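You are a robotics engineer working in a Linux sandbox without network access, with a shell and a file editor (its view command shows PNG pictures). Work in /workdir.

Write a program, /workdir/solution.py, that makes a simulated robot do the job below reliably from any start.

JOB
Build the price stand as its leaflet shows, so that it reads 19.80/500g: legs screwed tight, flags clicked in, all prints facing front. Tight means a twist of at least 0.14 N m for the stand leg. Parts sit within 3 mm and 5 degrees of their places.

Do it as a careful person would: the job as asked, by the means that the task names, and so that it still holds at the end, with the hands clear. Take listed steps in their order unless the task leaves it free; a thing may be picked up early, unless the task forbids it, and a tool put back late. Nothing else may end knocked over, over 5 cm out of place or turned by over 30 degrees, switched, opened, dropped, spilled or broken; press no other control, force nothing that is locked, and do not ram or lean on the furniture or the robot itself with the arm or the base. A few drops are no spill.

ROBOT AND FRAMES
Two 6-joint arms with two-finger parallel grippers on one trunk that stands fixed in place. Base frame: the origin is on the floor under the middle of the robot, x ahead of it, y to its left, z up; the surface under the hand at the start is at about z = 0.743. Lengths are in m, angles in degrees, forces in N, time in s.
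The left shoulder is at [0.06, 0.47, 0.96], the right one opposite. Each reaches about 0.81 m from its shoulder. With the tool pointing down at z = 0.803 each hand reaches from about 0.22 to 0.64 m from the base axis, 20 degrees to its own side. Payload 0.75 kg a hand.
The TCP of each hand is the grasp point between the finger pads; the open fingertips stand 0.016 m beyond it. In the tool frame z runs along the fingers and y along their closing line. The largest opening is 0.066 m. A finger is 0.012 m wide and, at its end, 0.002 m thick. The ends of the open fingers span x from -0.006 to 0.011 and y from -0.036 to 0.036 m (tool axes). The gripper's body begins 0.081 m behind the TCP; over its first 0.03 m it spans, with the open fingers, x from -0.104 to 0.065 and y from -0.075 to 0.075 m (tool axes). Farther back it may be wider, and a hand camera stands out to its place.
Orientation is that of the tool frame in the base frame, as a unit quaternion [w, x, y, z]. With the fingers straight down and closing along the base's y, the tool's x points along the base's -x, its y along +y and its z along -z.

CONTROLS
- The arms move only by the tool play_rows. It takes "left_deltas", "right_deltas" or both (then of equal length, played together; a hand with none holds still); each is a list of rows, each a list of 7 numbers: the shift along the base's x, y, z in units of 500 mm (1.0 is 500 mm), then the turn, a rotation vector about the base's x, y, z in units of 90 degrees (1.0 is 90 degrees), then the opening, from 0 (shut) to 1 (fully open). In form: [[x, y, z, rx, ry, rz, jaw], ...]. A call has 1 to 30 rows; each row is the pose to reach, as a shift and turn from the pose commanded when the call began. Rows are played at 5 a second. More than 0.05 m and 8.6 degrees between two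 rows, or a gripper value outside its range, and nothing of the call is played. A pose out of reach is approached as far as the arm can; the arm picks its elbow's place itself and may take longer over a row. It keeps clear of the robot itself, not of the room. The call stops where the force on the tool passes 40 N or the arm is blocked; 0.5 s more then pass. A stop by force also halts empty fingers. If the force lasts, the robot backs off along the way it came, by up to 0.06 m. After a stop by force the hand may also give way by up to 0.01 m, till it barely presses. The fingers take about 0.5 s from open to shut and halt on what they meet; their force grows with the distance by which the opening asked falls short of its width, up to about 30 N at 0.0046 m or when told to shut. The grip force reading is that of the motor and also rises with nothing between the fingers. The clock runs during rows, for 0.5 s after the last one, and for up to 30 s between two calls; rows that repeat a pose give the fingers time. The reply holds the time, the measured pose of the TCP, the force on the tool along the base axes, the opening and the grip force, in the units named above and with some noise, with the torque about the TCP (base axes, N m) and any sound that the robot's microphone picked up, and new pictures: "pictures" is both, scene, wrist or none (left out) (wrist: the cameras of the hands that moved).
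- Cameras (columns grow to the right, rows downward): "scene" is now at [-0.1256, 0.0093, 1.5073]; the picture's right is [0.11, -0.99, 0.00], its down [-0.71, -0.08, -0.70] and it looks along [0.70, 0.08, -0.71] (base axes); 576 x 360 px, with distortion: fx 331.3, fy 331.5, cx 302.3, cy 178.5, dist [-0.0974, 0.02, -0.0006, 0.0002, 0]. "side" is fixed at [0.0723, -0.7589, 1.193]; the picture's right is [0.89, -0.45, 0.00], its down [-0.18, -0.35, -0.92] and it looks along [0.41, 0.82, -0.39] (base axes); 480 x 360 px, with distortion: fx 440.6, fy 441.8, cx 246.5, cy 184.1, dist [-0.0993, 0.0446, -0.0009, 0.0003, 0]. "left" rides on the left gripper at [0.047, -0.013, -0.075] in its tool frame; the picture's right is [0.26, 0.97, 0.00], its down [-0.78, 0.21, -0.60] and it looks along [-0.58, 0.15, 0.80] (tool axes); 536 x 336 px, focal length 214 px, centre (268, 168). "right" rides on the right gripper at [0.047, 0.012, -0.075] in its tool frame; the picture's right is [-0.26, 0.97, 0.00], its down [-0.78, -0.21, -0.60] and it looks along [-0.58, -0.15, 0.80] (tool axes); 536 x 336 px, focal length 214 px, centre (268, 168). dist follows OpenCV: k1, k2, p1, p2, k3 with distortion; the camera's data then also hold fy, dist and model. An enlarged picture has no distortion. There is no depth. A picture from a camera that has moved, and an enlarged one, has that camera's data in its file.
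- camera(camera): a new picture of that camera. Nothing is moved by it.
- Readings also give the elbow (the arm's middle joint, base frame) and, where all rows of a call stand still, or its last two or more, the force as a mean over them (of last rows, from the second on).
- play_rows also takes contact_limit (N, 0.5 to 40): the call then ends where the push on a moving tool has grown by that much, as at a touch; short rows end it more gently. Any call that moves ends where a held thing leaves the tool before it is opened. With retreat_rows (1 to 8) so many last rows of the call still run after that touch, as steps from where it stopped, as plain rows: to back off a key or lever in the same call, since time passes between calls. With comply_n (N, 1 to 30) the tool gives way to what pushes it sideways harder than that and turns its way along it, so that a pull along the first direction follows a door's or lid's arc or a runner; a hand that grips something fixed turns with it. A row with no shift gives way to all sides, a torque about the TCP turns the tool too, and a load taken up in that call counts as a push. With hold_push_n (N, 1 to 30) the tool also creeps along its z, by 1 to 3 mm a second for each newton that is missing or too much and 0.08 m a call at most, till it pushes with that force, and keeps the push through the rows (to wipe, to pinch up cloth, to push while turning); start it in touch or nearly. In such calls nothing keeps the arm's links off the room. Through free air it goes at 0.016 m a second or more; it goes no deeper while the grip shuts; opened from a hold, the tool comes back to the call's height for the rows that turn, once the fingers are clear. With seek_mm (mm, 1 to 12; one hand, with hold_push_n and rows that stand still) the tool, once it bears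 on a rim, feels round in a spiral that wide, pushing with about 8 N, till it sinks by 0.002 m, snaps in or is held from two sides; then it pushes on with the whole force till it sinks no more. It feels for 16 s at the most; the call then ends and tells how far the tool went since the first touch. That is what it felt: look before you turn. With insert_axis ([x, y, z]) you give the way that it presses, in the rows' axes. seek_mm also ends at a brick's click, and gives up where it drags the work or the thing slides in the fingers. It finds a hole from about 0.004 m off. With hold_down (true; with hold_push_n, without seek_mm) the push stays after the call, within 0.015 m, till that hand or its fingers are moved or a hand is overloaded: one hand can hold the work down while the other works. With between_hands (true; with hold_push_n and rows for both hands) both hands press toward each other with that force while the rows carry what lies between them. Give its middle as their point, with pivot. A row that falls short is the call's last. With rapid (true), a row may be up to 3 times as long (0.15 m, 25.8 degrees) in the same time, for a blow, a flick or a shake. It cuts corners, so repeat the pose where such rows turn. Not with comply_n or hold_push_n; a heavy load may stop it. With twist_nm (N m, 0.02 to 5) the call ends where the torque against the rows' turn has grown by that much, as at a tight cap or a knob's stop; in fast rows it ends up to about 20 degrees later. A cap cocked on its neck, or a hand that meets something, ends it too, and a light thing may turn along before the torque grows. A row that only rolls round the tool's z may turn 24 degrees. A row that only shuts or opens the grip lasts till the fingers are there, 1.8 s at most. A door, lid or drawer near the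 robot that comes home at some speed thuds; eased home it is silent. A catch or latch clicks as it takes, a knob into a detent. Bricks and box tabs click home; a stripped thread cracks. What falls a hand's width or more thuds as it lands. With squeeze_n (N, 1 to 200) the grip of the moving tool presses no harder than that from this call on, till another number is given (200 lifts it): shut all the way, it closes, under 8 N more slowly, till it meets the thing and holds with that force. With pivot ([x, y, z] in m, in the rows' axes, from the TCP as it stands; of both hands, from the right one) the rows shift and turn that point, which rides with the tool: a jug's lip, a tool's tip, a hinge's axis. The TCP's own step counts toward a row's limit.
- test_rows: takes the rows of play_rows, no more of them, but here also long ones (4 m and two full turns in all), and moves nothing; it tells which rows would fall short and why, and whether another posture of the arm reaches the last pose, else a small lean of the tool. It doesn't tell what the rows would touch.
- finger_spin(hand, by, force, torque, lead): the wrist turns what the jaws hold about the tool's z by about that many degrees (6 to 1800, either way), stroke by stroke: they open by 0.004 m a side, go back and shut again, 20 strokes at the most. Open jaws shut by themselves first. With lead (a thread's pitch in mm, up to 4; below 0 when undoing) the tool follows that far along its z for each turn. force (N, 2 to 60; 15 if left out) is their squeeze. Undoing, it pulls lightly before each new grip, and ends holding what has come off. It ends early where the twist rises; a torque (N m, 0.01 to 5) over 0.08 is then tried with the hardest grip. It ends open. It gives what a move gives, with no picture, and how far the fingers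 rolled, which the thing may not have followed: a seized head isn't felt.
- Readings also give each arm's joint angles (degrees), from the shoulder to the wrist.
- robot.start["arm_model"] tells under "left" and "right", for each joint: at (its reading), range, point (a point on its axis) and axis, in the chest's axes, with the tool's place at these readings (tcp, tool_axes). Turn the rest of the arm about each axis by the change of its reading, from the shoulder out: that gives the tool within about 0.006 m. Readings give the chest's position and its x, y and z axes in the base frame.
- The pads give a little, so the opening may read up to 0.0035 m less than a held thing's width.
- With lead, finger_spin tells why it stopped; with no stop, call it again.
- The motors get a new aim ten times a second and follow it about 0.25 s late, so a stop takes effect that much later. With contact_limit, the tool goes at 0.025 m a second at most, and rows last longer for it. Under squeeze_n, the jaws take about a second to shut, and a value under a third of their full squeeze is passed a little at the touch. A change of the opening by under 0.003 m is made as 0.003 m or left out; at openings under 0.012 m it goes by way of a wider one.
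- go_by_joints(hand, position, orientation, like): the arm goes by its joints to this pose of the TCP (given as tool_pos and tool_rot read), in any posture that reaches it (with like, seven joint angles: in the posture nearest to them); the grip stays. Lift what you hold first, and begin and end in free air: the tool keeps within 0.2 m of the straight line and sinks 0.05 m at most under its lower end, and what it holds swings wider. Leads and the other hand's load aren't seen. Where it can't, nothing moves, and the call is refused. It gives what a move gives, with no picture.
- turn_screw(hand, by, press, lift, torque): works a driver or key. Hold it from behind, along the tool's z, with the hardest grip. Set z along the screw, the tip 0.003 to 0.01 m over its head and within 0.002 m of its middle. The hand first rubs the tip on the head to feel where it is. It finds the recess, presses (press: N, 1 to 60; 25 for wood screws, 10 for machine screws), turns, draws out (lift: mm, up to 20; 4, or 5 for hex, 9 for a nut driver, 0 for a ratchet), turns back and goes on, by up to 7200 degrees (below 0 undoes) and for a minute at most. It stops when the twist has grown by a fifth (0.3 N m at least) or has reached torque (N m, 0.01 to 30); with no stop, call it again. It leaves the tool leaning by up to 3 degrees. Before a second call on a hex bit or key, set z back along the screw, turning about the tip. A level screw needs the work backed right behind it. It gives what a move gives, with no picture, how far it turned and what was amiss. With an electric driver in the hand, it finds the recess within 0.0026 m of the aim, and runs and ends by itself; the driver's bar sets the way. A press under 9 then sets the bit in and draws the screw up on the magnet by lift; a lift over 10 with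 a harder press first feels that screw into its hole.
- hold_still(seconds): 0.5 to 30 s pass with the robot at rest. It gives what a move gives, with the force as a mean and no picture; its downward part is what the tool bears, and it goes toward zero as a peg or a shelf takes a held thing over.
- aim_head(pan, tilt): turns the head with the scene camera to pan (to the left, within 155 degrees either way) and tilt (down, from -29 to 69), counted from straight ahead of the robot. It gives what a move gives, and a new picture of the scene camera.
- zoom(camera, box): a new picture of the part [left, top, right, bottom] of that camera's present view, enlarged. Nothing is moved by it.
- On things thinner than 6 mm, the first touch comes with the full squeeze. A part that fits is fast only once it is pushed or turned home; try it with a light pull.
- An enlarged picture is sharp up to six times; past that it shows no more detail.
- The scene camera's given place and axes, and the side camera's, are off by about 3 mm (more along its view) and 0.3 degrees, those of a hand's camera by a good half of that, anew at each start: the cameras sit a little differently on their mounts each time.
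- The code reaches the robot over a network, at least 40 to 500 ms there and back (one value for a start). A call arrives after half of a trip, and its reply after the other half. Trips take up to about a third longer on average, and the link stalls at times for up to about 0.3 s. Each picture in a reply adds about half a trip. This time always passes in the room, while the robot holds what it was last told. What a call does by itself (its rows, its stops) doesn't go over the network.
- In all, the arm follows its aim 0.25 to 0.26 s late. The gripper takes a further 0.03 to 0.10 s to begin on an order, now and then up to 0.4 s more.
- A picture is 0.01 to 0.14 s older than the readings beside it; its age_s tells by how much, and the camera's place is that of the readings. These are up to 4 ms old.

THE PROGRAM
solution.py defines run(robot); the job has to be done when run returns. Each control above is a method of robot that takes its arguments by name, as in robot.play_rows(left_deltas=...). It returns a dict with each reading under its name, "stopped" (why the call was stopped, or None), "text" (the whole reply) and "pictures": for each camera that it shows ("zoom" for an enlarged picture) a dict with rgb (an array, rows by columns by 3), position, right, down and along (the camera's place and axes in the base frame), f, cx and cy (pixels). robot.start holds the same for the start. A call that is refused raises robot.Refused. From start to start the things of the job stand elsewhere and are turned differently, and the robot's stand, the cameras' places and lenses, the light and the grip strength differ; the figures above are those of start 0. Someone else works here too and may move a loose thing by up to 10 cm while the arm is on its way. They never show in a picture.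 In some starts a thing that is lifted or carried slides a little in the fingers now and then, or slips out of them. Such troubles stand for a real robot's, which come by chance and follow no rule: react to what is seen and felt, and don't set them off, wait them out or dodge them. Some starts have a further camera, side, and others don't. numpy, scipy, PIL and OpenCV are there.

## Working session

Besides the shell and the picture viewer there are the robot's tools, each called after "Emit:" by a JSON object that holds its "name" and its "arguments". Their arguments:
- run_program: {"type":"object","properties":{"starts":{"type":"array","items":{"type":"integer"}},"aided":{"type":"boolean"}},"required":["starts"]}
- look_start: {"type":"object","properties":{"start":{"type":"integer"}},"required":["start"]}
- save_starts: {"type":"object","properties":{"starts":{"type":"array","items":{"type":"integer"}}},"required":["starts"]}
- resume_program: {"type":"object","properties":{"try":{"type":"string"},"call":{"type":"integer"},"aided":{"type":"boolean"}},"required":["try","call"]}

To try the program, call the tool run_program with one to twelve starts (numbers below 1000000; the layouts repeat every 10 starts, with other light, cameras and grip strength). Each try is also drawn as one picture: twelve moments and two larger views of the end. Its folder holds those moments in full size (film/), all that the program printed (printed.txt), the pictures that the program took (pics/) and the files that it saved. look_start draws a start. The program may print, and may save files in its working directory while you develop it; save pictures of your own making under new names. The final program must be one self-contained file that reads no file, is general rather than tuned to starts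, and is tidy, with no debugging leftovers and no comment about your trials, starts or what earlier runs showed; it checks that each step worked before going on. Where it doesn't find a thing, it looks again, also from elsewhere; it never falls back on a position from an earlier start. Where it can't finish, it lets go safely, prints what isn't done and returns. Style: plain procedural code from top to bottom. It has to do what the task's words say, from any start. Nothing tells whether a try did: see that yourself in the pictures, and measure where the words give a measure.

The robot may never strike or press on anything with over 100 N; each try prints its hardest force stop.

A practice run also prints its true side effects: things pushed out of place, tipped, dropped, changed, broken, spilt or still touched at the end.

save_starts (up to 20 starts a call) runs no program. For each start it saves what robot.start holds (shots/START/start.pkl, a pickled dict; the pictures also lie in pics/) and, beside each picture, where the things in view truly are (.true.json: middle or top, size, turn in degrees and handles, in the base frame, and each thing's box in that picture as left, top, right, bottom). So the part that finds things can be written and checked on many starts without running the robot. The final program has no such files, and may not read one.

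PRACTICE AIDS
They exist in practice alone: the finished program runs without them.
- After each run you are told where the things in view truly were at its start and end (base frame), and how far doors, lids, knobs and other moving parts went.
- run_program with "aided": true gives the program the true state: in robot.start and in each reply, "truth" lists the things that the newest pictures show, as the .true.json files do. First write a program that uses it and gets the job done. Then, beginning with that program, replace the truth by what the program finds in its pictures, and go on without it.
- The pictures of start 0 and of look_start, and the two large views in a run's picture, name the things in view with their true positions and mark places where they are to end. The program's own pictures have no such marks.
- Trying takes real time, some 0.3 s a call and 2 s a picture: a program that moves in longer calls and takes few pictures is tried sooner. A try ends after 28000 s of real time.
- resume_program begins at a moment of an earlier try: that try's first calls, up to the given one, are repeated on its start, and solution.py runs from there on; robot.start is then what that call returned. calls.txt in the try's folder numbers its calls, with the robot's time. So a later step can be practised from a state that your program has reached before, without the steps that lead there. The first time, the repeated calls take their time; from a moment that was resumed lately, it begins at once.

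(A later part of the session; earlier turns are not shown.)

```bash
cd /workdir && cat src/p6.py
```

```text
# ---------------------------------------------------------------------------- looking round

SEARCH_ORDER = (["card"], ["star"], ["round"], ["rail"], ["foot"], ["tile44", "tile30", "tile16"], ["leg"])
VANTAGES = (((0, 170, 0), ((-0.1, 0.1, 1), (-0.4, 0.3, 1))),
            ((0, -170, 0), ((-0.1, -0.1, 1), (-0.4, -0.3, 1))),
            ((190, 0, 0), ((0.1, 0.3, 1), (0, 0.6, 1), (0, 0, 1), (-0.2, 0.9, 1))),
            ((190, 0, 0), ((0.1, -0.3, 1), (0, -0.6, 1), (-0.2, -0.9, 1))),
            ((0, 0, 0), ((0.3, 0.5, 1), (0.3, -0.5, 1), (0, 0.7, 1), (0, -0.7, 1))),
            ((-120, 0, 0), ((0.3, 0, 1), (0, 0, 1))),
            ((100, 290, 0), ((0, 0, 1), (-0.3, 0, 1))), ((100, -290, 0), ((0, 0, 1), (-0.3, 0, 1))))


def round_about(point, radius):
    return point + radius * np.vstack([np.eye(3), -np.eye(3)])


def look(camera, points, most=6.0, last=None):
    return track_all(snap(camera, box_round(camera, points, most)), last)


def inspect(name, hand):
    """Looks at a part with the head and a hand. False if they show that it is not there."""
    points = round_about(middle(name), shape_of(name)["radius"] + 12)
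    looks = [look(camera, points, 4, name) for camera in ("scene", hand + " camera")]
    return max((supports[name] for supports in looks if name in supports), default=1) > 0.55


def aim_head(point):
    """Turns the head to a point that is given in the robot's base frame."""
    way = point - 1000 * np.array(state["lens"]["scene"]["position"])
    reply = note(state["robot"].aim_head(pan=float(np.arctan2(way[1], way[0]) / DEG),
                                         tilt=float(np.arctan2(-way[2], np.hypot(*way[:2])) / DEG)))
    note_fixed_camera("scene", reply["pictures"]["scene"])


def find_board(near):
    """Looks for the board round a point of the base frame and ties the robot's base to it."""
    before = where("base")
    add_node("base", "board", np.eye(4))
    aim_head(near)
    view = snap("scene", (0, 0) + state["lens"]["scene"]["rgb"].shape[1::-1])
    edges = SHAPES["board"]["edges"]
    edges = edges[(edges[:, 8] > 0.9) & (edges[:, 2] < 13)][::30]

    def score(d, cov):
        T = pose(d[:, :3], rot(d[:, 3:]))
        on, along = (project(view, apply(T, edges[:, :3] + k * edges[:, 3:6]))[0] for k in (0, 1))
        return edge_agreement(view, on, unit(along - on), 2.0 if cov is None else 1.0).mean(1)

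    grid = np.meshgrid(np.arange(-135, 180, 9), np.arange(-270, 270, 9), 0, 0, 0, np.arange(-15, 16, 2.5))
    grid = np.reshape(grid, (6, -1)).T * LOOSE + np.r_[near, 0, 0, 0]
    scores = np.concatenate([score(d, None) for d in np.array_split(grid, 20)])
    cov = np.diag((LOOSE * (6, 6, 6, 0, 0, 1.2)) ** 2)
    tries = np.array([search(score, grid[k], cov, 4, 100) for k in np.argsort(-scores)[:12]])
    d = tries[score(tries, cov).argmax()]
    add_node("base", "board", inv(pose(d[:3], rot(d[3:]))))
    loosen("base", LOOSE * (8, 8, 4, 0.05, 0.05, 1), np.eye(4))
    view["balls"] = robot_balls()
    fit = track(view, "board")
    if not fit or fit["support"] < 0.6:
        nodes["base"]["T"] = before
        return False
    for x in (-90, 90):
        for y in (-140, 140):
            track(snap("scene", box_round("scene", round_about(np.array([x, y, 0]), 130))), "board")
    return True


def look_from(point, directions, distance=290):
    """Takes a free hand's camera to where it sees a point clear of its fingers."""
    options, boxes = [], obstacles()
    for hand in (hand for hand in HANDS if not arms[hand]["held"]):
        for k, direction in enumerate(unit(np.array(directions, float))):
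            across = unit(np.cross(direction, (0.3, 1, 0.1)))
            eye = pose(point + distance * direction, np.c_[across, np.cross(across, direction), -direction])
            eyes = eye @ turn(EZ, np.arange(0, 360, 15) * DEG) @ turn(EX, -14 * DEG)
            tools = eyes @ inv(nodes[hand + " camera"]["T"])
            q = joints_at(hand, tools)
            fine = joint_room(q) > 3 * DEG
            if fine.any():
                room = clearance(hand, q[fine], tool_balls(hand, 10), boxes, False)
                cost = k + np.abs(q[fine] - arms[hand]["q"]).sum(1) / 8 - SIDE[hand] * point[1] / 200
                options += [(c, hand, T) for c, T, r in zip(cost, tools[fine], room) if r > 25]
    for _, hand, T in sorted(options, key=lambda option: option[0])[:4]:
        make_room(hand)
        arms[hand]["jaw"] = 0.0
        if travel(hand, T):
            return hand + " camera"
    return None


def all_in_place():
    """Looks over the board and its loose parts with the head, and marks those that have gone."""
    view = snap("scene", box_round("scene", WORK_AREA))
    fit = track(view, "board")
    if fit and fit["count"] > 100 and fit["support"] < 0.5:
        state["search"] = True
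        return False
    for name in [name for name in parts if known(name) and parent_of(name) == "board"]:
        still = np.diag((0.3 * SLIDING) ** 2)
        fit = fit_edges([view], printed_shape(name), where(name), middle(name), still, screens(name))
        if fit and fit["support"] < 0.7:
            if look("scene", corners(name), 5, name).get(name, 1) < 0.5:
                lose(name)
    return not state["search"]


def lose(name):
    """Notes that a part is not where it was thought to be, and has to be looked for."""
    if held(name):
        arms[parent_of(name)]["held"] = None
        drop_part(name)
    else:
        parts[name]["lost"] = True
    state["search"] = True


def survey(least=0):
    """Looks for all missing parts: with the head, and then with the hands from other places."""
    for hand in HANDS:
        park(hand)
    fit = track(snap("scene", box_round("scene", WORK_AREA)), "board")
    if not fit or fit["support"] < 0.6:
        find_board(inv(where("base"))[:3, 3])
    all_in_place()
    views = [("scene", WORK_AREA.mean(0), WORK_AREA)] * any(map(missing, COUNTS))
    for k in range(len(VANTAGES) + 1):
        for camera, point, region in views:
            view = snap(camera, box_round(camera, region))
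            track_all(view)
            for kinds in SEARCH_ORDER:
                find_in(view, kinds, point)
        if k == len(VANTAGES) or (k >= least and not any(map(missing, COUNTS))):
            break
        point = np.array(VANTAGES[k][0], float)
        camera = look_from(point, VANTAGES[k][1])
        views = [(camera, point, round_about(point, 170))] * bool(camera)
    state["search"] = False


# ---------------------------------------------------------------------------- taking and putting

def holds(name):
    """Tells whether a part is still between the fingers, and gives it up for lost if not."""
    opening = arms[parent_of(name)]["opening"]
    if opening < max(parts[name]["width"] - 6, 1.5):
        lose(name)
    return name in parts


def shut_on(name, hand, width, grasp, square):
    """Shuts the fingers. A part that they meet swings from the grasp's angle to the square one."""
    arm, shift = arms[hand], (inv(where(hand)) @ where(name) @ grasp)[:3, 3] * (1, 0, 1)
    set_jaw(hand, 0)
    if not max(width - 4.5, 1.5) < arm["opening"] < width + 6:
        set_jaw(hand, width + 2 * FINGER_GAP + 4)
        lose(name)
        return False
    part = parts[name]
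    part.update({"width": width, "came from": (parent_of(name), nodes[name]["T"], part["seated"])})
    put_part(name, part["kind"], where(hand) @ pose(shift) @ inv(square),
             LOOSE * (1.5, 0.6, 1.5, 2, 4, 2), hand, where(hand) @ pose(FINGERTIP))
    arm.update(held=name, aim=None)
    return True


def grip(name, step, still_right=lambda: True):
    """Brings a hand's fingers round a part, looking on the way, and shuts them on it."""
    hand, arm, start = step["hand"], arms[step["hand"]], where(name)
    grasp, square = inv(start) @ step["tool"], inv(start) @ step["square"]
    parts[name]["failed grasps"].append((hand, step["tool"]))
    make_room(hand)
    arm["jaw"] = min(step["width"] + 2 * FINGER_GAP, FULL_OPENING)
    if not travel(hand, step["tool"] @ up(-BACK_OFF)) or not all_in_place():
        return False
    for k in range(4):
        if not inspect(name, hand):
            lose(name)
        if not known(name) or not still_right() or angle(inv(start) @ where(name)) > 1:
            break
        tool, balls = where(name) @ grasp, tool_balls(hand, arm["jaw"])
        way = joints_at(hand, tool @ up(-np.array([0.0, 8, 16, 30])))
        if joint_room(way).min() < -3 * DEG or clearance(hand, way, balls, obstacles([name]), False).min() < -1.5:
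            break
        if k == 3 or (k == 2 and miss_of(hand, tool) < 1.4):
            if shut_on(name, hand, step["width"], grasp, square):
                return True
            break
        if not slide(hand, tool @ up(-16.0 * (k == 0))):
            break
    slide(hand, step["tool"] @ up(-BACK_OFF), 8)
    return False


def take(name, step, still_right):
    """Grips a part and lifts it; a part that does not come is let go again."""
    hand = step["hand"]
    if not grip(name, step, still_right):
        return False
    start = where(hand)
    slide(hand, up(LIFT) @ start)
    if not holds(name):
        return False
    if where(hand)[2, 3] < start[2, 3] + LIFT / 2:
        slide(hand, start, free=False)
        let_go(name, *parts[name]["came from"])
        return False
    parts[name]["failed grasps"] = []
    inspect(name, hand)
    return True


def best_alike(name, goal):
    """Of the poses that are as good as the goal, the one that suits the holding hand best."""
    hand, options = parent_of(name), alike(parts[name]["kind"], goal)
    widths, leeway = np.outer((parts[name]["width"], HELD_LEEWAY), np.ones(len(options)))
    costs = stance_costs(hand, options @ inv(nodes[name]["T"]), widths, leeway, obstacles([name]))
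    return options[costs.argmin()]


def put(name, parent, place, depth):
    """Lowers the held part into its place, which lies so deep under a rim, and lets it go."""
    hand, end = parent_of(name), shape_of(name)["corners"][::2]
    parts[name]["failed places"].append(where(parent) @ place)
    place = inv(where(parent)) @ best_alike(name, where(parent) @ place)

    def tool(height):
        return where(parent) @ up(height) @ place @ inv(nodes[name]["T"])

    def offset():
        return (apply(inv(where(parent)) @ where(name), end) - apply(place, end)).mean(0)

    def watch():
        """Looks how the part lies in the fingers and over its place. False if it is gone."""
        if name not in parts or not holds(name):
            return False
        loosen(name, LOOSE * (0.2, 0, 0.2, 0, 0.4, 0), where(hand) @ pose(FINGERTIP))
        spot = apply(where(parent) @ up(depth) @ place, end)
        points = np.vstack([round_about(spot.mean(0), 35), spot, corners(name)])
        for camera in ("scene", hand + " camera"):
            look(camera, points, 5, name)
        return True

    def lower(height, reach):
        """Goes down to a height over the place, and feels round if something bears the part."""
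        slide(hand, tool(height), 3, free=False)
        if depth and holds(name) and offset()[2] > max(height + 3.5, 3.5):
            turns, radii = np.arange(18) * np.pi / 4, np.r_[np.linspace(0.5, reach, 16), 1, 0]
            ring = pose(np.c_[radii * np.cos(turns), radii * np.sin(turns), 0 * radii])
            postures = trimmed(hand, ring @ tool(offset()[2] - 5))
            if joint_room(postures).min() > -4 * DEG:
                follow(hand, postures, free=False)
            if parent != "board":
                loosen("foot", 0.5 * SLIDING)
        return name in parts and holds(name) and offset()[2] < max(height + 4, 4)

    make_room(hand)
    arrived = travel(hand, tool(depth + 20))
    if not holds(name) or not arrived or not all_in_place() or not watch():
        return False
    for attempt in range(6 if depth else 2):
        for k in range(3):
            if not slide(hand, tool(depth + 3), 5, hop=5 * (k + attempt > 0)) or not watch():
                return False
            if np.hypot(*offset()[:2]) < (0.9 if depth else 3):
                break
        down = all(lower(height, 2 + attempt / 3) for height in ((depth - 7, -3) if depth else (-2,)))
        if not watch():
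            slide(hand, where(hand) @ up(-BACK_OFF), 8)
            return False
        if down and offset()[2] < 4:
            parts[name]["failed places"] = []
            let_go(name, parent, place, depth > 0)
            return True
    slide(hand, tool(depth + 20))
    return False


def let_go(name, parent, place, seated):
    """Stops pushing, opens the fingers and backs off; then looks whether the part has stayed."""
    hand, arm = parent_of(name), arms[parent_of(name)]
    send({hand: [command_for(hand, stance(hand))]})
    pin_down(name, parent, place, seated)
    if parent != "board":
        loosen("foot", 0.3 * SLIDING)
    arm["held"] = None
    set_jaw(hand, parts[name]["width"] + 2 * FINGER_GAP + 12 * (name == "card"))
    slide(hand, where(hand) @ up(-BACK_OFF), 8)
    if not inspect(name, hand):
        lose(name)


def put_back(name):
    """For want of a better place, puts a part where it came from, or else down right below."""
    hand, (parent, place, seated) = parent_of(name), parts[name]["came from"]
    end = heel(parts[name]["kind"], where(parent) @ place)[:3, 3]
    depth = max(terrain(end[None], [parent])[0] - end[2], 6) if seated else 0
    for _ in range(3):
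        if held(name) and state["search"]:
            survey()
        if held(name):
            put(name, parent, place, depth)
    if held(name):
        ends, others = corners(name), [other for other in parts if not held(other)]
        points = np.vstack([ends, (ends[:, None] + ends).reshape(-1, 3) / 2])
        slide(hand, up((terrain(points, others) - points[:, 2]).max()) @ where(hand), 4, free=False)
        let_go(name, "board", where(name), False)


# ---------------------------------------------------------------------------- screwing
# The twist that is read includes the wrist's own friction, so it has to lie well over the
# 0.14 N m asked for. A leg is run down by its shaft; its wide flange lets the fingers twist harder.

TIGHT_TWIST, SCREW_PUSH, SCREW_GAP = 0.24, 4.0, 12.0
SHAFT, FLANGE = dict(height=38, width=18, step=7.5), dict(height=11, width=28, step=2.5)


def stroke_options(name, axis, hold):
    """The longest clockwise stroke about a leg: its hand and tool poses about the leg's axis."""
    boxes, best = obstacles([name]), (0, None, None)
    yaws = turn(EZ, -np.arange(0, 720, hold["step"]) * DEG)
    for hand in HANDS:
        balls = tool_balls(hand, hold["width"] + SCREW_GAP)
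        for tilt in (0, -7, 7, -14, 14, -22, 22, -30, 30):
            tools = yaws @ up(hold["height"]) @ turn(EY, (180 + tilt) * DEG) @ pose(-FINGERTIP + 5 * EZ)
            q = joints_at(hand, axis @ tools)
            fine = joint_room(q) > 2 * DEG
            if fine.any():
                fine[fine] = clearance(hand, q[fine], balls, boxes, False) > 2.5
            first = 0
            for k in range(1, len(q)):
                if not (fine[k] and fine[k - 1] and np.abs(q[k] - q[k - 1]).max() < 15 * DEG):
                    first = k
                worth = min(k - first, 32) / (1 + abs(tilt) / 12)
                if worth > best[0] and k - first > 8:
                    best = (worth, hand, tools[first:k + 1])
    return best[1:]


def stroke(hand, tools, **options):
    """Turns a hand through these poses while it pushes down. Tells whether it was stopped."""
    postures = trimmed(hand, tools)
    if joint_room(postures).min() < -4 * DEG:
        return True
    commands = commands_along(hand, postures, -SCREW_PUSH * EZ)
    arms[hand]["aim"] = None
    return bool(send({hand: commands + commands[-1:]}, **options))


def tighten(hand, axis):
    """Turns on by small steps. Returns the greatest twist that the hand has kept up, in N m."""
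    most = 0
    for _ in range(5):
        stroke(hand, (axis @ turn(EZ, -3.5 * DEG) @ inv(axis) @ where(hand))[None])
        replies = [note(state["robot"].hold_still(seconds=0.5)) for _ in range(2)]
        moment = np.mean([reply[hand + "_moment"] for reply in replies], 0)
        most = max(most, -moment @ links(hand, arms[hand]["q"])[6][:3, 2])
        print("twist", most)
        if most > TIGHT_TWIST + 0.02:
            break
    return most


def wind(name, stud, hold):
    """Turns a leg, stroke by stroke, till it sits on the foot. Returns the twist that it bore."""
    def axis():
        return pose(apply(where("foot"), (0, stud, FOOT_TOP + 1)))

    hand, tools = stroke_options(name, axis(), hold)
    if hand is None:
        return 0
    arm, opening, turned, most, seated = arms[hand], hold["width"] + SCREW_GAP, 0, 0, False
    make_room(hand)
    arm["jaw"] = opening
    if not travel(hand, axis() @ tools[0] @ up(-BACK_OFF)) or not all_in_place():
        return 0
    if inspect(name, hand):
        slide(hand, axis() @ tools[0] @ up(-16))
    while not seated and turned < 2200:
        if not inspect(name, hand):
            lose(name)
        if not known(name) or not slide(hand, axis() @ tools[0]):
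            break
        set_jaw(hand, 0)
        if not -5 < arm["opening"] - hold["width"] < 3:
            set_jaw(hand, opening)
            lose(name)
            break
        stopped = stroke(hand, axis() @ tools[1:], twist_nm=0.09)
        most = tighten(hand, axis()) if stopped else 0
        k = angle(inv(axis() @ tools) @ where(hand)).argmin()
        turned += max(k * hold["step"], 150)
        set_jaw(hand, opening)
        loosen(name, LOOSE * (0.1, 0.1, 1.2, 0.3, 0.3, 0))
        loosen("foot", 1.5 * SLIDING)
        if stopped:
            inspect(name, hand)
        height = nodes[name]["T"][2, 3] - FOOT_TOP
        print(name, "stroke", k, len(tools), arm["opening"], height, most)
        seated = most > 0.11 and height < 2.2
        postures = trimmed(hand, axis() @ tools[k::-1])
        if not seated and (joint_room(postures).min() < -4 * DEG or not follow(hand, postures)):
            break
    slide(hand, where(hand) @ up(-BACK_OFF - 15), 8)
    return most * seated


def screw(name, stud):
    return any(known(name) and wind(name, stud, hold) > TIGHT_TWIST for hold in (SHAFT, FLANGE, FLANGE))


# ---------------------------------------------------------------------------- clicking the flags in

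def click_flags():
    """Pushes both flags down at once, since a push on one end alone would tip the rail."""
    flags = dict(zip(HANDS, ("star", "round") if where("rail")[1, 1] > 0 else ("round", "star")))
    knocks, pushed = state["knocks"], False
    for h, (hand, name) in enumerate(flags.items()):
        upright = pose((0, PLACES[name][1][1, 3], nodes[name]["T"][2, 3]))
        costs, tools, _ = grasp_costs(GRASPS[name], where("rail") @ upright, obstacles([name]))
        tool = tools[h, costs[h].argmin()]
        grasp = inv(where("rail") @ upright) @ tool
        step = dict(hand=hand, tool=where(name) @ grasp, square=where(name) @ grasp, width=5.0)
        if not np.isfinite(costs[h].min()) or not grip(name, step):
            break
        slide(hand, where("rail") @ upright @ inv(nodes[name]["T"]), 3, free=False)
    else:
        postures, pushed = {hand: arms[hand]["q"] for hand in HANDS}, True
        for force in range(6, 63, 4):
            if (state["snaps"] < 2 or force < 20) and state["knocks"] < knocks + 2:
                send({hand: [command_for(hand, q, 0, -force * EZ)] * 2 for hand, q in postures.items()})
                print("push", force, state["snaps"], [(inv(where("rail")) @ where(n))[2, 3] for n in flags.values()])
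        send({hand: [command_for(hand, arms[hand]["q"])] * 2 for hand in HANDS})
    for hand in HANDS:
        if arms[hand]["held"]:
            name = arms[hand]["held"]
            let_go(name, "rail", up(-1) @ PLACES[name][1], True)
    down = all(known(name) and nodes[name]["T"][2, 3] < RAIL_TOP + 1 for name in flags.values())
    return pushed and (state["snaps"] >= 2 or down)


# ---------------------------------------------------------------------------- standing the card upright

MOST_LEAN = 1.6


def card_lean():
    """How far the card's middle is off the middle of its slot."""
    return abs(apply(inv(where("rail")), middle("card"))[0] - SLOT_X)


def straighten_card():
    """The card can lean in its slot. Fingers that nearly shut round its top stand it upright."""
    place = PLACES["card"][1]
    costs, tools, _ = grasp_costs(GRASPS["card"], where("rail") @ place, obstacles(["card"]))
    h, k = np.unravel_index(costs.argmin(), costs.shape)
    hand, grasp = HANDS[h], inv(where("rail")) @ tools[h, k]
    make_room(hand)
    arms[hand]["jaw"] = 32.0
    if not np.isfinite(costs[h, k]) or not travel(hand, tools[h, k] @ up(-BACK_OFF)):
        return
    if all(inspect("card", hand) and slide(hand, where("rail") @ grasp @ up(-back)) for back in (22, 0)):
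        for opening in (16, 11, 6.5, 16, 32):
            set_jaw(hand, opening)
        pin_down("card", "rail", place, True)
    slide(hand, where("rail") @ grasp @ up(-BACK_OFF), 8)
```

```bash
cd /workdir && cat src/p7.py; cat dev.py; cat tmp/full.py
```

```text
# ---------------------------------------------------------------------------- the job
# Each item has the part it goes on, its pose there, and how deep it sinks below the rim.

PLACES = {
    "left leg": ("foot", pose((0, STUD_Y, FOOT_TOP + 5.5)), 6.5),
    "right leg": ("foot", pose((0, -STUD_Y, FOOT_TOP + 5.5)), 6.5),
    "rail": ("foot", up(FOOT_TOP + LEG_SHOULDER), LEG_TOP - LEG_SHOULDER),
    **{tile: ("rail", pose((POCKET_X, y, RAIL_TOP - POCKET_DEPTH + 28)), POCKET_DEPTH)
       for tile, (y, _) in POCKETS.items()},
    "card": ("rail", pose((SLOT_X, 0, RAIL_TOP - SLOT_DEPTH)), SLOT_DEPTH),
    "star": ("rail", pose((0, HOLE_Y, RAIL_TOP + 2)), PIN_LENGTH - 2),
    "round": ("rail", pose((0, -HOLE_Y, RAIL_TOP + 2)), PIN_LENGTH - 2),
}


def goal_of(item):
    """Where an item is to end, also while the rail is not yet on its legs."""
    parent, place, _ = PLACES[item]
    on_legs = parent == "foot" or parent_of("rail") == "foot"
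    return (where(parent) if on_legs else goal_of("rail")) @ place


def part_for(item):
    """The name of the part that is to become an item of the stand; None if it is missing."""
    if not known("foot") or not known("rail"):
        return None
    if item in TILES:
        return tile_named(item)
    if not item.endswith("leg"):
        return item if known(item) else None
    legs = [name for name in parts if parts[name]["kind"] == "leg" and known(name)]
    stud = goal_of(item)[:3, 3]
    legs = [name for name in legs if parent_of(name) != "foot" or np.linalg.norm(middle(name) - stud) < 60]
    return min(legs, key=lambda name: (not held(name), np.linalg.norm(middle(name) - stud)), default=None)


def is_seated(item):
    name = part_for(item)
    if name is None or held(name):
        return False
    error = inv(goal_of(item)) @ where(name)
    if item.endswith("leg"):
        return np.hypot(*error[:2, 3]) < 3 and error[2, 3] < 3.5 and error[2, 2] > np.cos(9 * DEG)
    loose = {"star": 2.5, "round": 2.5, "card": 1.25}.get(item, 1)
    return np.linalg.norm(error[:3, 3]) < 2.7 * loose and angle(error) < 4.5 * loose * DEG


def carry_out(name, step, item=None):
    """Takes a part, or puts the held part where the plan says."""
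    if not held(name):
        return take(name, step, lambda: item is None or part_for(item) == name)
    if step["final"]:
        return put(name, *PLACES[item])
    return put(name, "board", step["target"], HOLDER_DEPTH.get(name, 0))


def set_aside(name, keep_free):
    """Sets a part down where it is out of the way and handy for later."""
    items = [item for item in PLACES if part_for(item) == name]
    goal = goal_of(items[0]) if items else where(name)
    for _ in range(6):
        step = known(name) and not state["search"] and plan(name, goal, keep_free=keep_free)
        if not step:
            return False
        was_held = held(name)
        if carry_out(name, step) and was_held:
            return True
    return False


def room_round(T, kind, margin):
    corners = apply(T, SHAPES[kind]["corners"])
    return placed_boxes(np.eye(4), np.c_[corners.min(0) - margin, corners.max(0) + margin].reshape(1, 6))


def free_hands(but=None):
    """Sets down whatever the hands hold, except one part."""
    for hand in HANDS:
        name = arms[hand]["held"]
        if name and name != but and holds(name):
            set_aside(name, placed_boxes(np.eye(4), SURROUNDINGS))
            if held(name):
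                put_back(name)


def clear_way(name, item):
    """Moves the loose part that keeps the hands from an item or from its place."""
    goal = goal_of(item)
    needed = [part_for(other) for other in PLACES if not is_seated(other)]
    others = sorted({other for other in needed if other and other != name}, key=lambda other: min(
        np.linalg.norm(apply(where(other), OUTLINES[parts[other]["kind"]][:, :3]) - point, axis=1).min()
        for point in (middle(name), goal[:3, 3])))
    for without in [[other] for other in others[:4]] + [others[1::-1], others[2::-1]]:
        step = plan(name, goal, without)
        if step is None:
            continue
        other = without[-1]
        if other not in HOLDER_DEPTH:
            return set_aside(other, [box for T in (where(name), step["target"], goal)
                                     for box in room_round(T, parts[name]["kind"], 35)])
        keep_free = room_round(where(other), other, 20)
        arms[step["hand"]]["held"] = name
        lift = plan(other, where(other))
        arms[step["hand"]]["held"] = None
        return bool(lift) and carry_out(other, lift) and park(lift["hand"]) and set_aside(name, keep_free)
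    return False


def clear_rail_room():
    """Moves the tiles that the hands could no longer reach once the rail is on."""
    rail = placed_boxes(goal_of("rail"), np.array([(-22, 22, -153, 153, -FOOT_TOP - LEG_SHOULDER, RAIL_TOP),
                                                   (-16, -3, -120, 120, RAIL_TOP, 76)], float))
    for tile in POCKETS:
        name = part_for(tile)
        if name:
            now, later = (first_grasps(name, obstacles([name, "rail"]) + more)[1].min() for more in ([], rail))
            if later > now + 2.5:
                set_aside(name, rail)


def fit(item):
    """Brings an item to its place, step by step, looking again whenever something is amiss."""
    setbacks, knocks = 0, state["knocks"]
    for _ in range(30):
        if state["search"] or part_for(item) is None:
            survey()
        name = part_for(item)
        if is_seated(item) or setbacks > 2 or state["knocks"] > knocks + 4:
            break
        free_hands(but=name)
        if state["search"] or (held(name) and not holds(name)):
            continue
        step = name and plan(name, goal_of(item))
        if step:
            print(item, name, "held" if held(name) else "take", step["hand"], step["final"], step["cost"])
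            carry_out(name, step, item)
        elif held(name):
            put_back(name)
            setbacks += 0.5
        else:
            setbacks += 0.5 if name and clear_way(name, item) else 1
    return is_seated(item)


def get_ready(robot):
    """Learns how the cameras sit, finds the board and then all the parts."""
    begin(robot)
    ahead = np.array([450.0, 0, 750])
    add_node("base", "board", pose(-ahead))
    state["lens"]["scene"], state["search"] = robot.start["pictures"]["scene"], False
    for hand in HANDS:
        set_jaw(hand, FULL_OPENING)
        calibrate_mount(hand)
    for hand in HANDS:
        park(hand)
    if not any(find_board(ahead + shift) for shift in ((0, 0, 0), (0, 250, 0), (0, -250, 0), (150, 0, 0))):
        return False
    survey(least=2)
    return True


def fit_leg(item):
    return any(fit(item) and screw(part_for(item), PLACES[item][1][1, 3]) for _ in range(4))


def look_over_stand():
    """Looks at each part on the rail with the hands out of the way, and marks those that are gone."""
    for hand in HANDS:
        park(hand)
    all_in_place()
    for name in [name for name in parts if parent_of(name) == "rail"]:
        if look("scene", round_about(middle(name), shape_of(name)["radius"] + 12), 5, name).get(name, 1) < 0.5:
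            lose(name)


def build():
    """Does the leaflet's steps in their order, and goes over them again till the stand is right.
    Returns what is not done."""
    items = list(PLACES)
    for k, item in enumerate(items[:2]):
        done = fit_leg(item)
        state["progress"](item, done)
        if not done:
            return items[k:]
    clear_rail_room()
    clicked = False
    for _ in range(5):
        for k, item in list(enumerate(items))[2:]:
            if not is_seated(item):
                done = fit(item)
                state["progress"](item, done)
                if not done:
                    return items[k:]
        clicked = clicked or click_flags()
        state["progress"]("click", clicked)
        look_over_stand()
        if is_seated("card") and card_lean() > MOST_LEAN:
            straighten_card()
            look_over_stand()
            state["progress"]("straight", card_lean())
        checks = {item: is_seated(item) for item in items[2:]}
        checks["clicking the flags in"] = clicked
        checks["standing the card upright"] = known("card") and card_lean() <= MOST_LEAN
        left = [step for step, done in checks.items() if not done]
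        if not left:
            break
    return left


def run(robot):
    left = ["everything, as the work board was not found"]
    try:
        if get_ready(robot):
            left = build()
    except robot.Refused as refusal:
        left = [f"the rest of the job, as the robot refused a move ({refusal})"]
    free_hands()
    for hand in HANDS:
        park(hand)
    print("Not done: " + ", ".join(left) if left else "The price stand is built.")
"""dev helpers: truth, drawing"""
import re, sys, json, glob, pickle, time
sys.path.insert(0,'/workdir')
import numpy as np, cv2
import sol
from sol import *
np.set_printoptions(precision=2,suppress=True,linewidth=200)
NAMES={'tile rail':('rail','rail'),'yuan tile':('yuan','tile30'),'number one tile':('one','tile30'),'number nine tile':('nine','tile30'),'point tile':('point','tile16'),
 'number eight tile':('eight','tile30'),'number zero tile':('zero','tile30'),'weight tile':('weight','tile44'),'red name card':('card','card'),'orange star flag':('star','star'),
 'green round flag':('round','round'),'number five tile':('five','tile30'),'number three tile':('three','tile30'),'number seven tile':('seven','tile30'),'stand foot':('foot','foot')}
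def truth_things(s):
    seen={}
    for f in glob.glob(f'/workdir/shots/{s%10}/pics/*.true.json')+glob.glob(f'/workdir/shots/{s%10+10}/pics/*.true.json'):
        for t in json.load(open(f))['things']:
            n=t['name']
            if n=='stand leg': n='leg L' if t['centre'][1]>[x for x in (-0.01,-0.01,0.04,-0.01,0.09,-0.11,-0.01,-0.04,0.09,0.09)][s%10] else 'leg R'
            seen[n]=t
    return seen
def truth_board(s):
    c=truth_things(s)['red name card']['centre']; return np.array([c[0]*1000-140,c[1]*1000,751])
def truth_parts(s):
    """approximate poses in board frame (lying/leaning orientation only approximate)"""
    th=truth_things(s); o=truth_board(s); out={}
    for n,t in th.items():
        if n not in NAMES and not n.startswith('leg'): continue
        name,kind=NAMES.get(n,(n,'leg')); c=np.array(t['centre'])*1000-o
        R=turn(EZ,(t['yaw']+90)*DEG)
        if t['tilt']>5: R=R@turn(EY,t['tilt']*DEG)
        out[name]=(kind,pose(c)@R@pose(-SHAPES[kind]['centre']))
    for name,kind,T in (('foot','foot',pose((-25,0,0))),('seven','tile30',pose((116,225,29))),('three','tile30',pose((-58,225,29))),('five','tile30',pose((-116,-225,29)))):
        out.setdefault(name,(kind,T))
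    return out
def save(im,f='/workdir/tmp/a.png'): cv2.imwrite(f,np.ascontiguousarray(im[...,::-1]))
def overlay(view,sc=2,names=None):
    im=cv2.resize((255*(view['rgb']/255.)**0.7).astype(np.uint8),None,fx=sc,fy=sc,interpolation=cv2.INTER_CUBIC)
    for n in names or parts:
        e=seen_edges(view,printed_shape(n),where(n),solids([n]),most=900)
        if len(e)<3: continue
        px,nr,_=edge_lines(view,e,np.zeros(3)); r,st=nearest_edges(view,px,nr,1.2)
        for p,a in zip(px,r):
            x,y=((p+0.5)*sc).astype(int); im[max(y-1,0):y+1,max(x-1,0):x+1]=(0,255,0) if abs(a)<1.2 else (255,0,255)
    return im
def grid(ims,cols):
    h=max(i.shape[0] for i in ims); w=max(i.shape[1] for i in ims); ims=[np.pad(i,((0,h-i.shape[0]),(0,w-i.shape[1]),(0,0))) for i in ims]
    while len(ims)%cols: ims.append(ims[0]*0)
    return np.vstack([np.hstack(ims[i:i+cols]) for i in range(0,len(ims),cols)])
def six(T): return np.r_[T[:3,3],rotvec(T[:3,:3])/DEG]
def sd(name,other='board',centre=None): return np.sqrt(np.diag(doubt(name,other,middle(name) if centre is None else centre)))/LOOSE
class Fake:
    def __init__(s,start): s.start=start
def setup_truth(s,start=None,robot=None,spread=1.0):
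    start=start or pickle.load(open(f'/workdir/shots/{s}/start.pkl','rb')); begin(robot or Fake(start))
    nodes['base']['T']=pose(-truth_board(s)); loosen('base',np.array([3,3,2,.05*DEG,.05*DEG,.5*DEG]),np.eye(4))
    for n,(k,T) in truth_parts(s).items(): put_part(n,k,T,LOOSE*spread)
class Rec:
    """records all calls"""
    def __init__(s,robot): s.robot=robot; s.start=robot.start; s.Refused=robot.Refused; s.log=[]; s.n=0
    def __getattr__(s,name):
        def call(**kw):
            s.n+=1
            r=getattr(s.robot,name)(**kw)
            for l in r.get('text','').split('\n'):
                if l and not re.match(r'(left_|right_|clock|chest|head pan|(left|right) joints allow)',l) and name not in('zoom','camera','aim_head'): log('   TEXT',s.n,l[:200])
            return r
        return call
    def dump(s): pickle.dump((s.start,s.log),open('log.pkl','wb'))
VIEWS=[]; SNAP=[True]
def hook_views(out='ov'):
    import os; os.makedirs(out,exist_ok=True); orig=sol.track_all
    def track_all(view,last=None):
        n=state['robot'].n
        if SNAP[0]: pickle.dump((state['cov'].astype(np.float32),nodes,parts,arms,{k:view[k] for k in('f','cx','cy','camera')},last),open('%s/%04d.pkl'%(out,n),'wb'))
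        f=orig(view,last)
        names=[k for k in parts if known(k) and k in f and k!='board']
        cv2.imwrite('%s/%04d_%s.jpg'%(out,n,view['camera'].split()[0]),overlay(view,1.5,names or ['board'])[...,::-1],[cv2.IMWRITE_JPEG_QUALITY,88])
        log('  look',n,view['camera'].split()[0],' '.join('%s%s %.2f'%('*'*(k==last),k.replace(' ','_'),x) for k,x in f.items()))
        return f
    sol.track_all=track_all
def log(*a):
    with open('log.txt','a') as f: print(*a,file=f)
def fmt(x):
    if isinstance(x,np.ndarray) and x.shape==(4,4): return str(six(x).round(1))
    if isinstance(x,dict): return '{%s}'%' '.join('%s=%s'%(k,fmt(v)) for k,v in x.items() if k in('hand','tool','width','cost','final','target','kind','rest','mark'))
    if isinstance(x,(list,tuple)): return '[%s]'%' '.join(map(fmt,x[:4]))
    if isinstance(x,np.ndarray): return str(x.round(2)) if x.size<8 else '..'
    return '%.2f'%x if isinstance(x,float) else str(x)
DEPTH=[0]
def trace(*names):
    for fn in names:
        def wrap(*a,_f=getattr(sol,fn),_n=fn,**k):
            t=time.process_time(); log('#'*(DEPTH[0]+1),state['robot'].n,'t=%.0f'%state['reply']['clock'],_n,*[fmt(x) for x in a if not(isinstance(x,dict) and 'rgb' in x)]); DEPTH[0]+=1
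            try: r=_f(*a,**k)
            finally: DEPTH[0]-=1
            if _n not in('lose','adopt'): log('#'*(DEPTH[0]+1),state['robot'].n,_n,'->',fmt(r),'cpu %.0f'%(time.process_time()-t))
            return r
        setattr(sol,fn,wrap)
def hook_moves():
    sol.print=lambda *a: log('>>',state['robot'].n,*map(fmt,a))
    orig=sol.follow
    def follow(hand,postures,*a,**k):
        r=orig(hand,postures,*a,**k); T=links(hand,postures[-1])[6]; A=links(hand,arms[hand]['q'])[6]; n=arms[hand]['held']; r0=r; r='' if r else 'STOPPED'
        log('  move',state['robot'].n,hand,len(postures),'miss',between(T,A,T[:3,3])[:3].round(1),'open %.1f'%arms[hand]['opening'],(fmt(where(n))+' inhand '+fmt(nodes[n]['T'])) if n in parts else '','trim',arms[hand]['trim'][:3].round(1),r)
        return r0
    sol.follow=follow
def dump_parts():
    for n in parts:
        if n!='board': log('   part',n,nodes[n]['parent'],fmt(nodes[n]['T']),'LOST'*parts[n]['lost'],list(TILES)[ROWS[parts[n]['kind']][parts[n]['prints'][ROWS[parts[n]['kind']]].max(1).argmax()]] if n.startswith('tile') else '')
def progress(item,done):
    log('PROGRESS',item,done,state['reply']['clock']); dump_parts(); checkpoint(item)
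def hooks():
    hook_views(); hook_moves(); trace('survey','lose','adopt','plan','grip','put','let_go','wind','put_back','straighten_card','click_flags','set_aside','clear_way','fit')
    orig=sol.travel
    def travel(*a,**k):
        r=orig(*a,**k)
        if not r: log('  TRAVEL FAILED',*map(fmt,a))
        return r
    sol.travel=travel
def checkpoint(tag):
    st={k:v for k,v in state.items() if k not in('robot','progress')}; n=state['robot'].n
    pickle.dump((st,nodes,parts,arms,n),open('ck_%s.pkl'%tag.replace(' ',''),'wb')); log('CHECKPOINT',tag,n)
def restore(robot,f):
    st,no,pa,ar,n=pickle.load(open('/workdir/runs/'+f,'rb')); rec=Rec(robot); rec.n=n
    for a,b in ((state,st),(nodes,no),(parts,pa),(arms,ar)): a.clear(); a.update(b)
    state['robot']=rec; state['progress']=progress; return rec
def start_no():
    import os; return int(os.getcwd().split('start')[-1].split('_')[0])

def load_look(run,n):
    """state before look n of a run, and its view"""
    cov,no,pa,ar,v,last=pickle.load(open('/workdir/runs/%s/ov/%04d.pkl'%(run,n),'rb'))
    st=pickle.load(open('/workdir/runs/%s/ck_ready.pkl'%run,'rb'))[0]
    for a,b in ((state,st),(nodes,no),(parts,pa),(arms,ar)): a.clear(); a.update(b)
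    state['cov']=cov.astype(float); return picture_of(run,n,v),last
def picture_of(run,n,v):
    best=None
    for f in glob.glob('/workdir/runs/%s/pics/*_zoom.json'%run):
        k=int(f.split('/')[-1].split('_')[0])
        if n<=k<n+150:
            j=json.load(open(f))
            if abs(j['f']-v['f'])+abs(j['cx']-v['cx'])+abs(j['cy']-v['cy'])<0.3 and (best is None or k<best[0]): best=(k,f)
    return make_view(v['camera'],dict(v,rgb=cv2.imread(best[1][:-4]+'png')[...,::-1].copy()))
import sys; sys.path.insert(0,'/workdir')
from dev import *
import traceback
def run(robot):
    hooks(); rec=Rec(robot); orig=sol.begin
    def begin(r): orig(r); state['progress']=progress
    sol.begin=begin
    ready=sol.get_ready
    def get_ready(r):
        ok=ready(r); progress('ready',ok); return ok
    sol.get_ready=get_ready
    try: sol.run(rec)
    except Exception: log(traceback.format_exc()); print(traceback.format_exc()[-600:]); checkpoint('crash')
    dump_parts()
```

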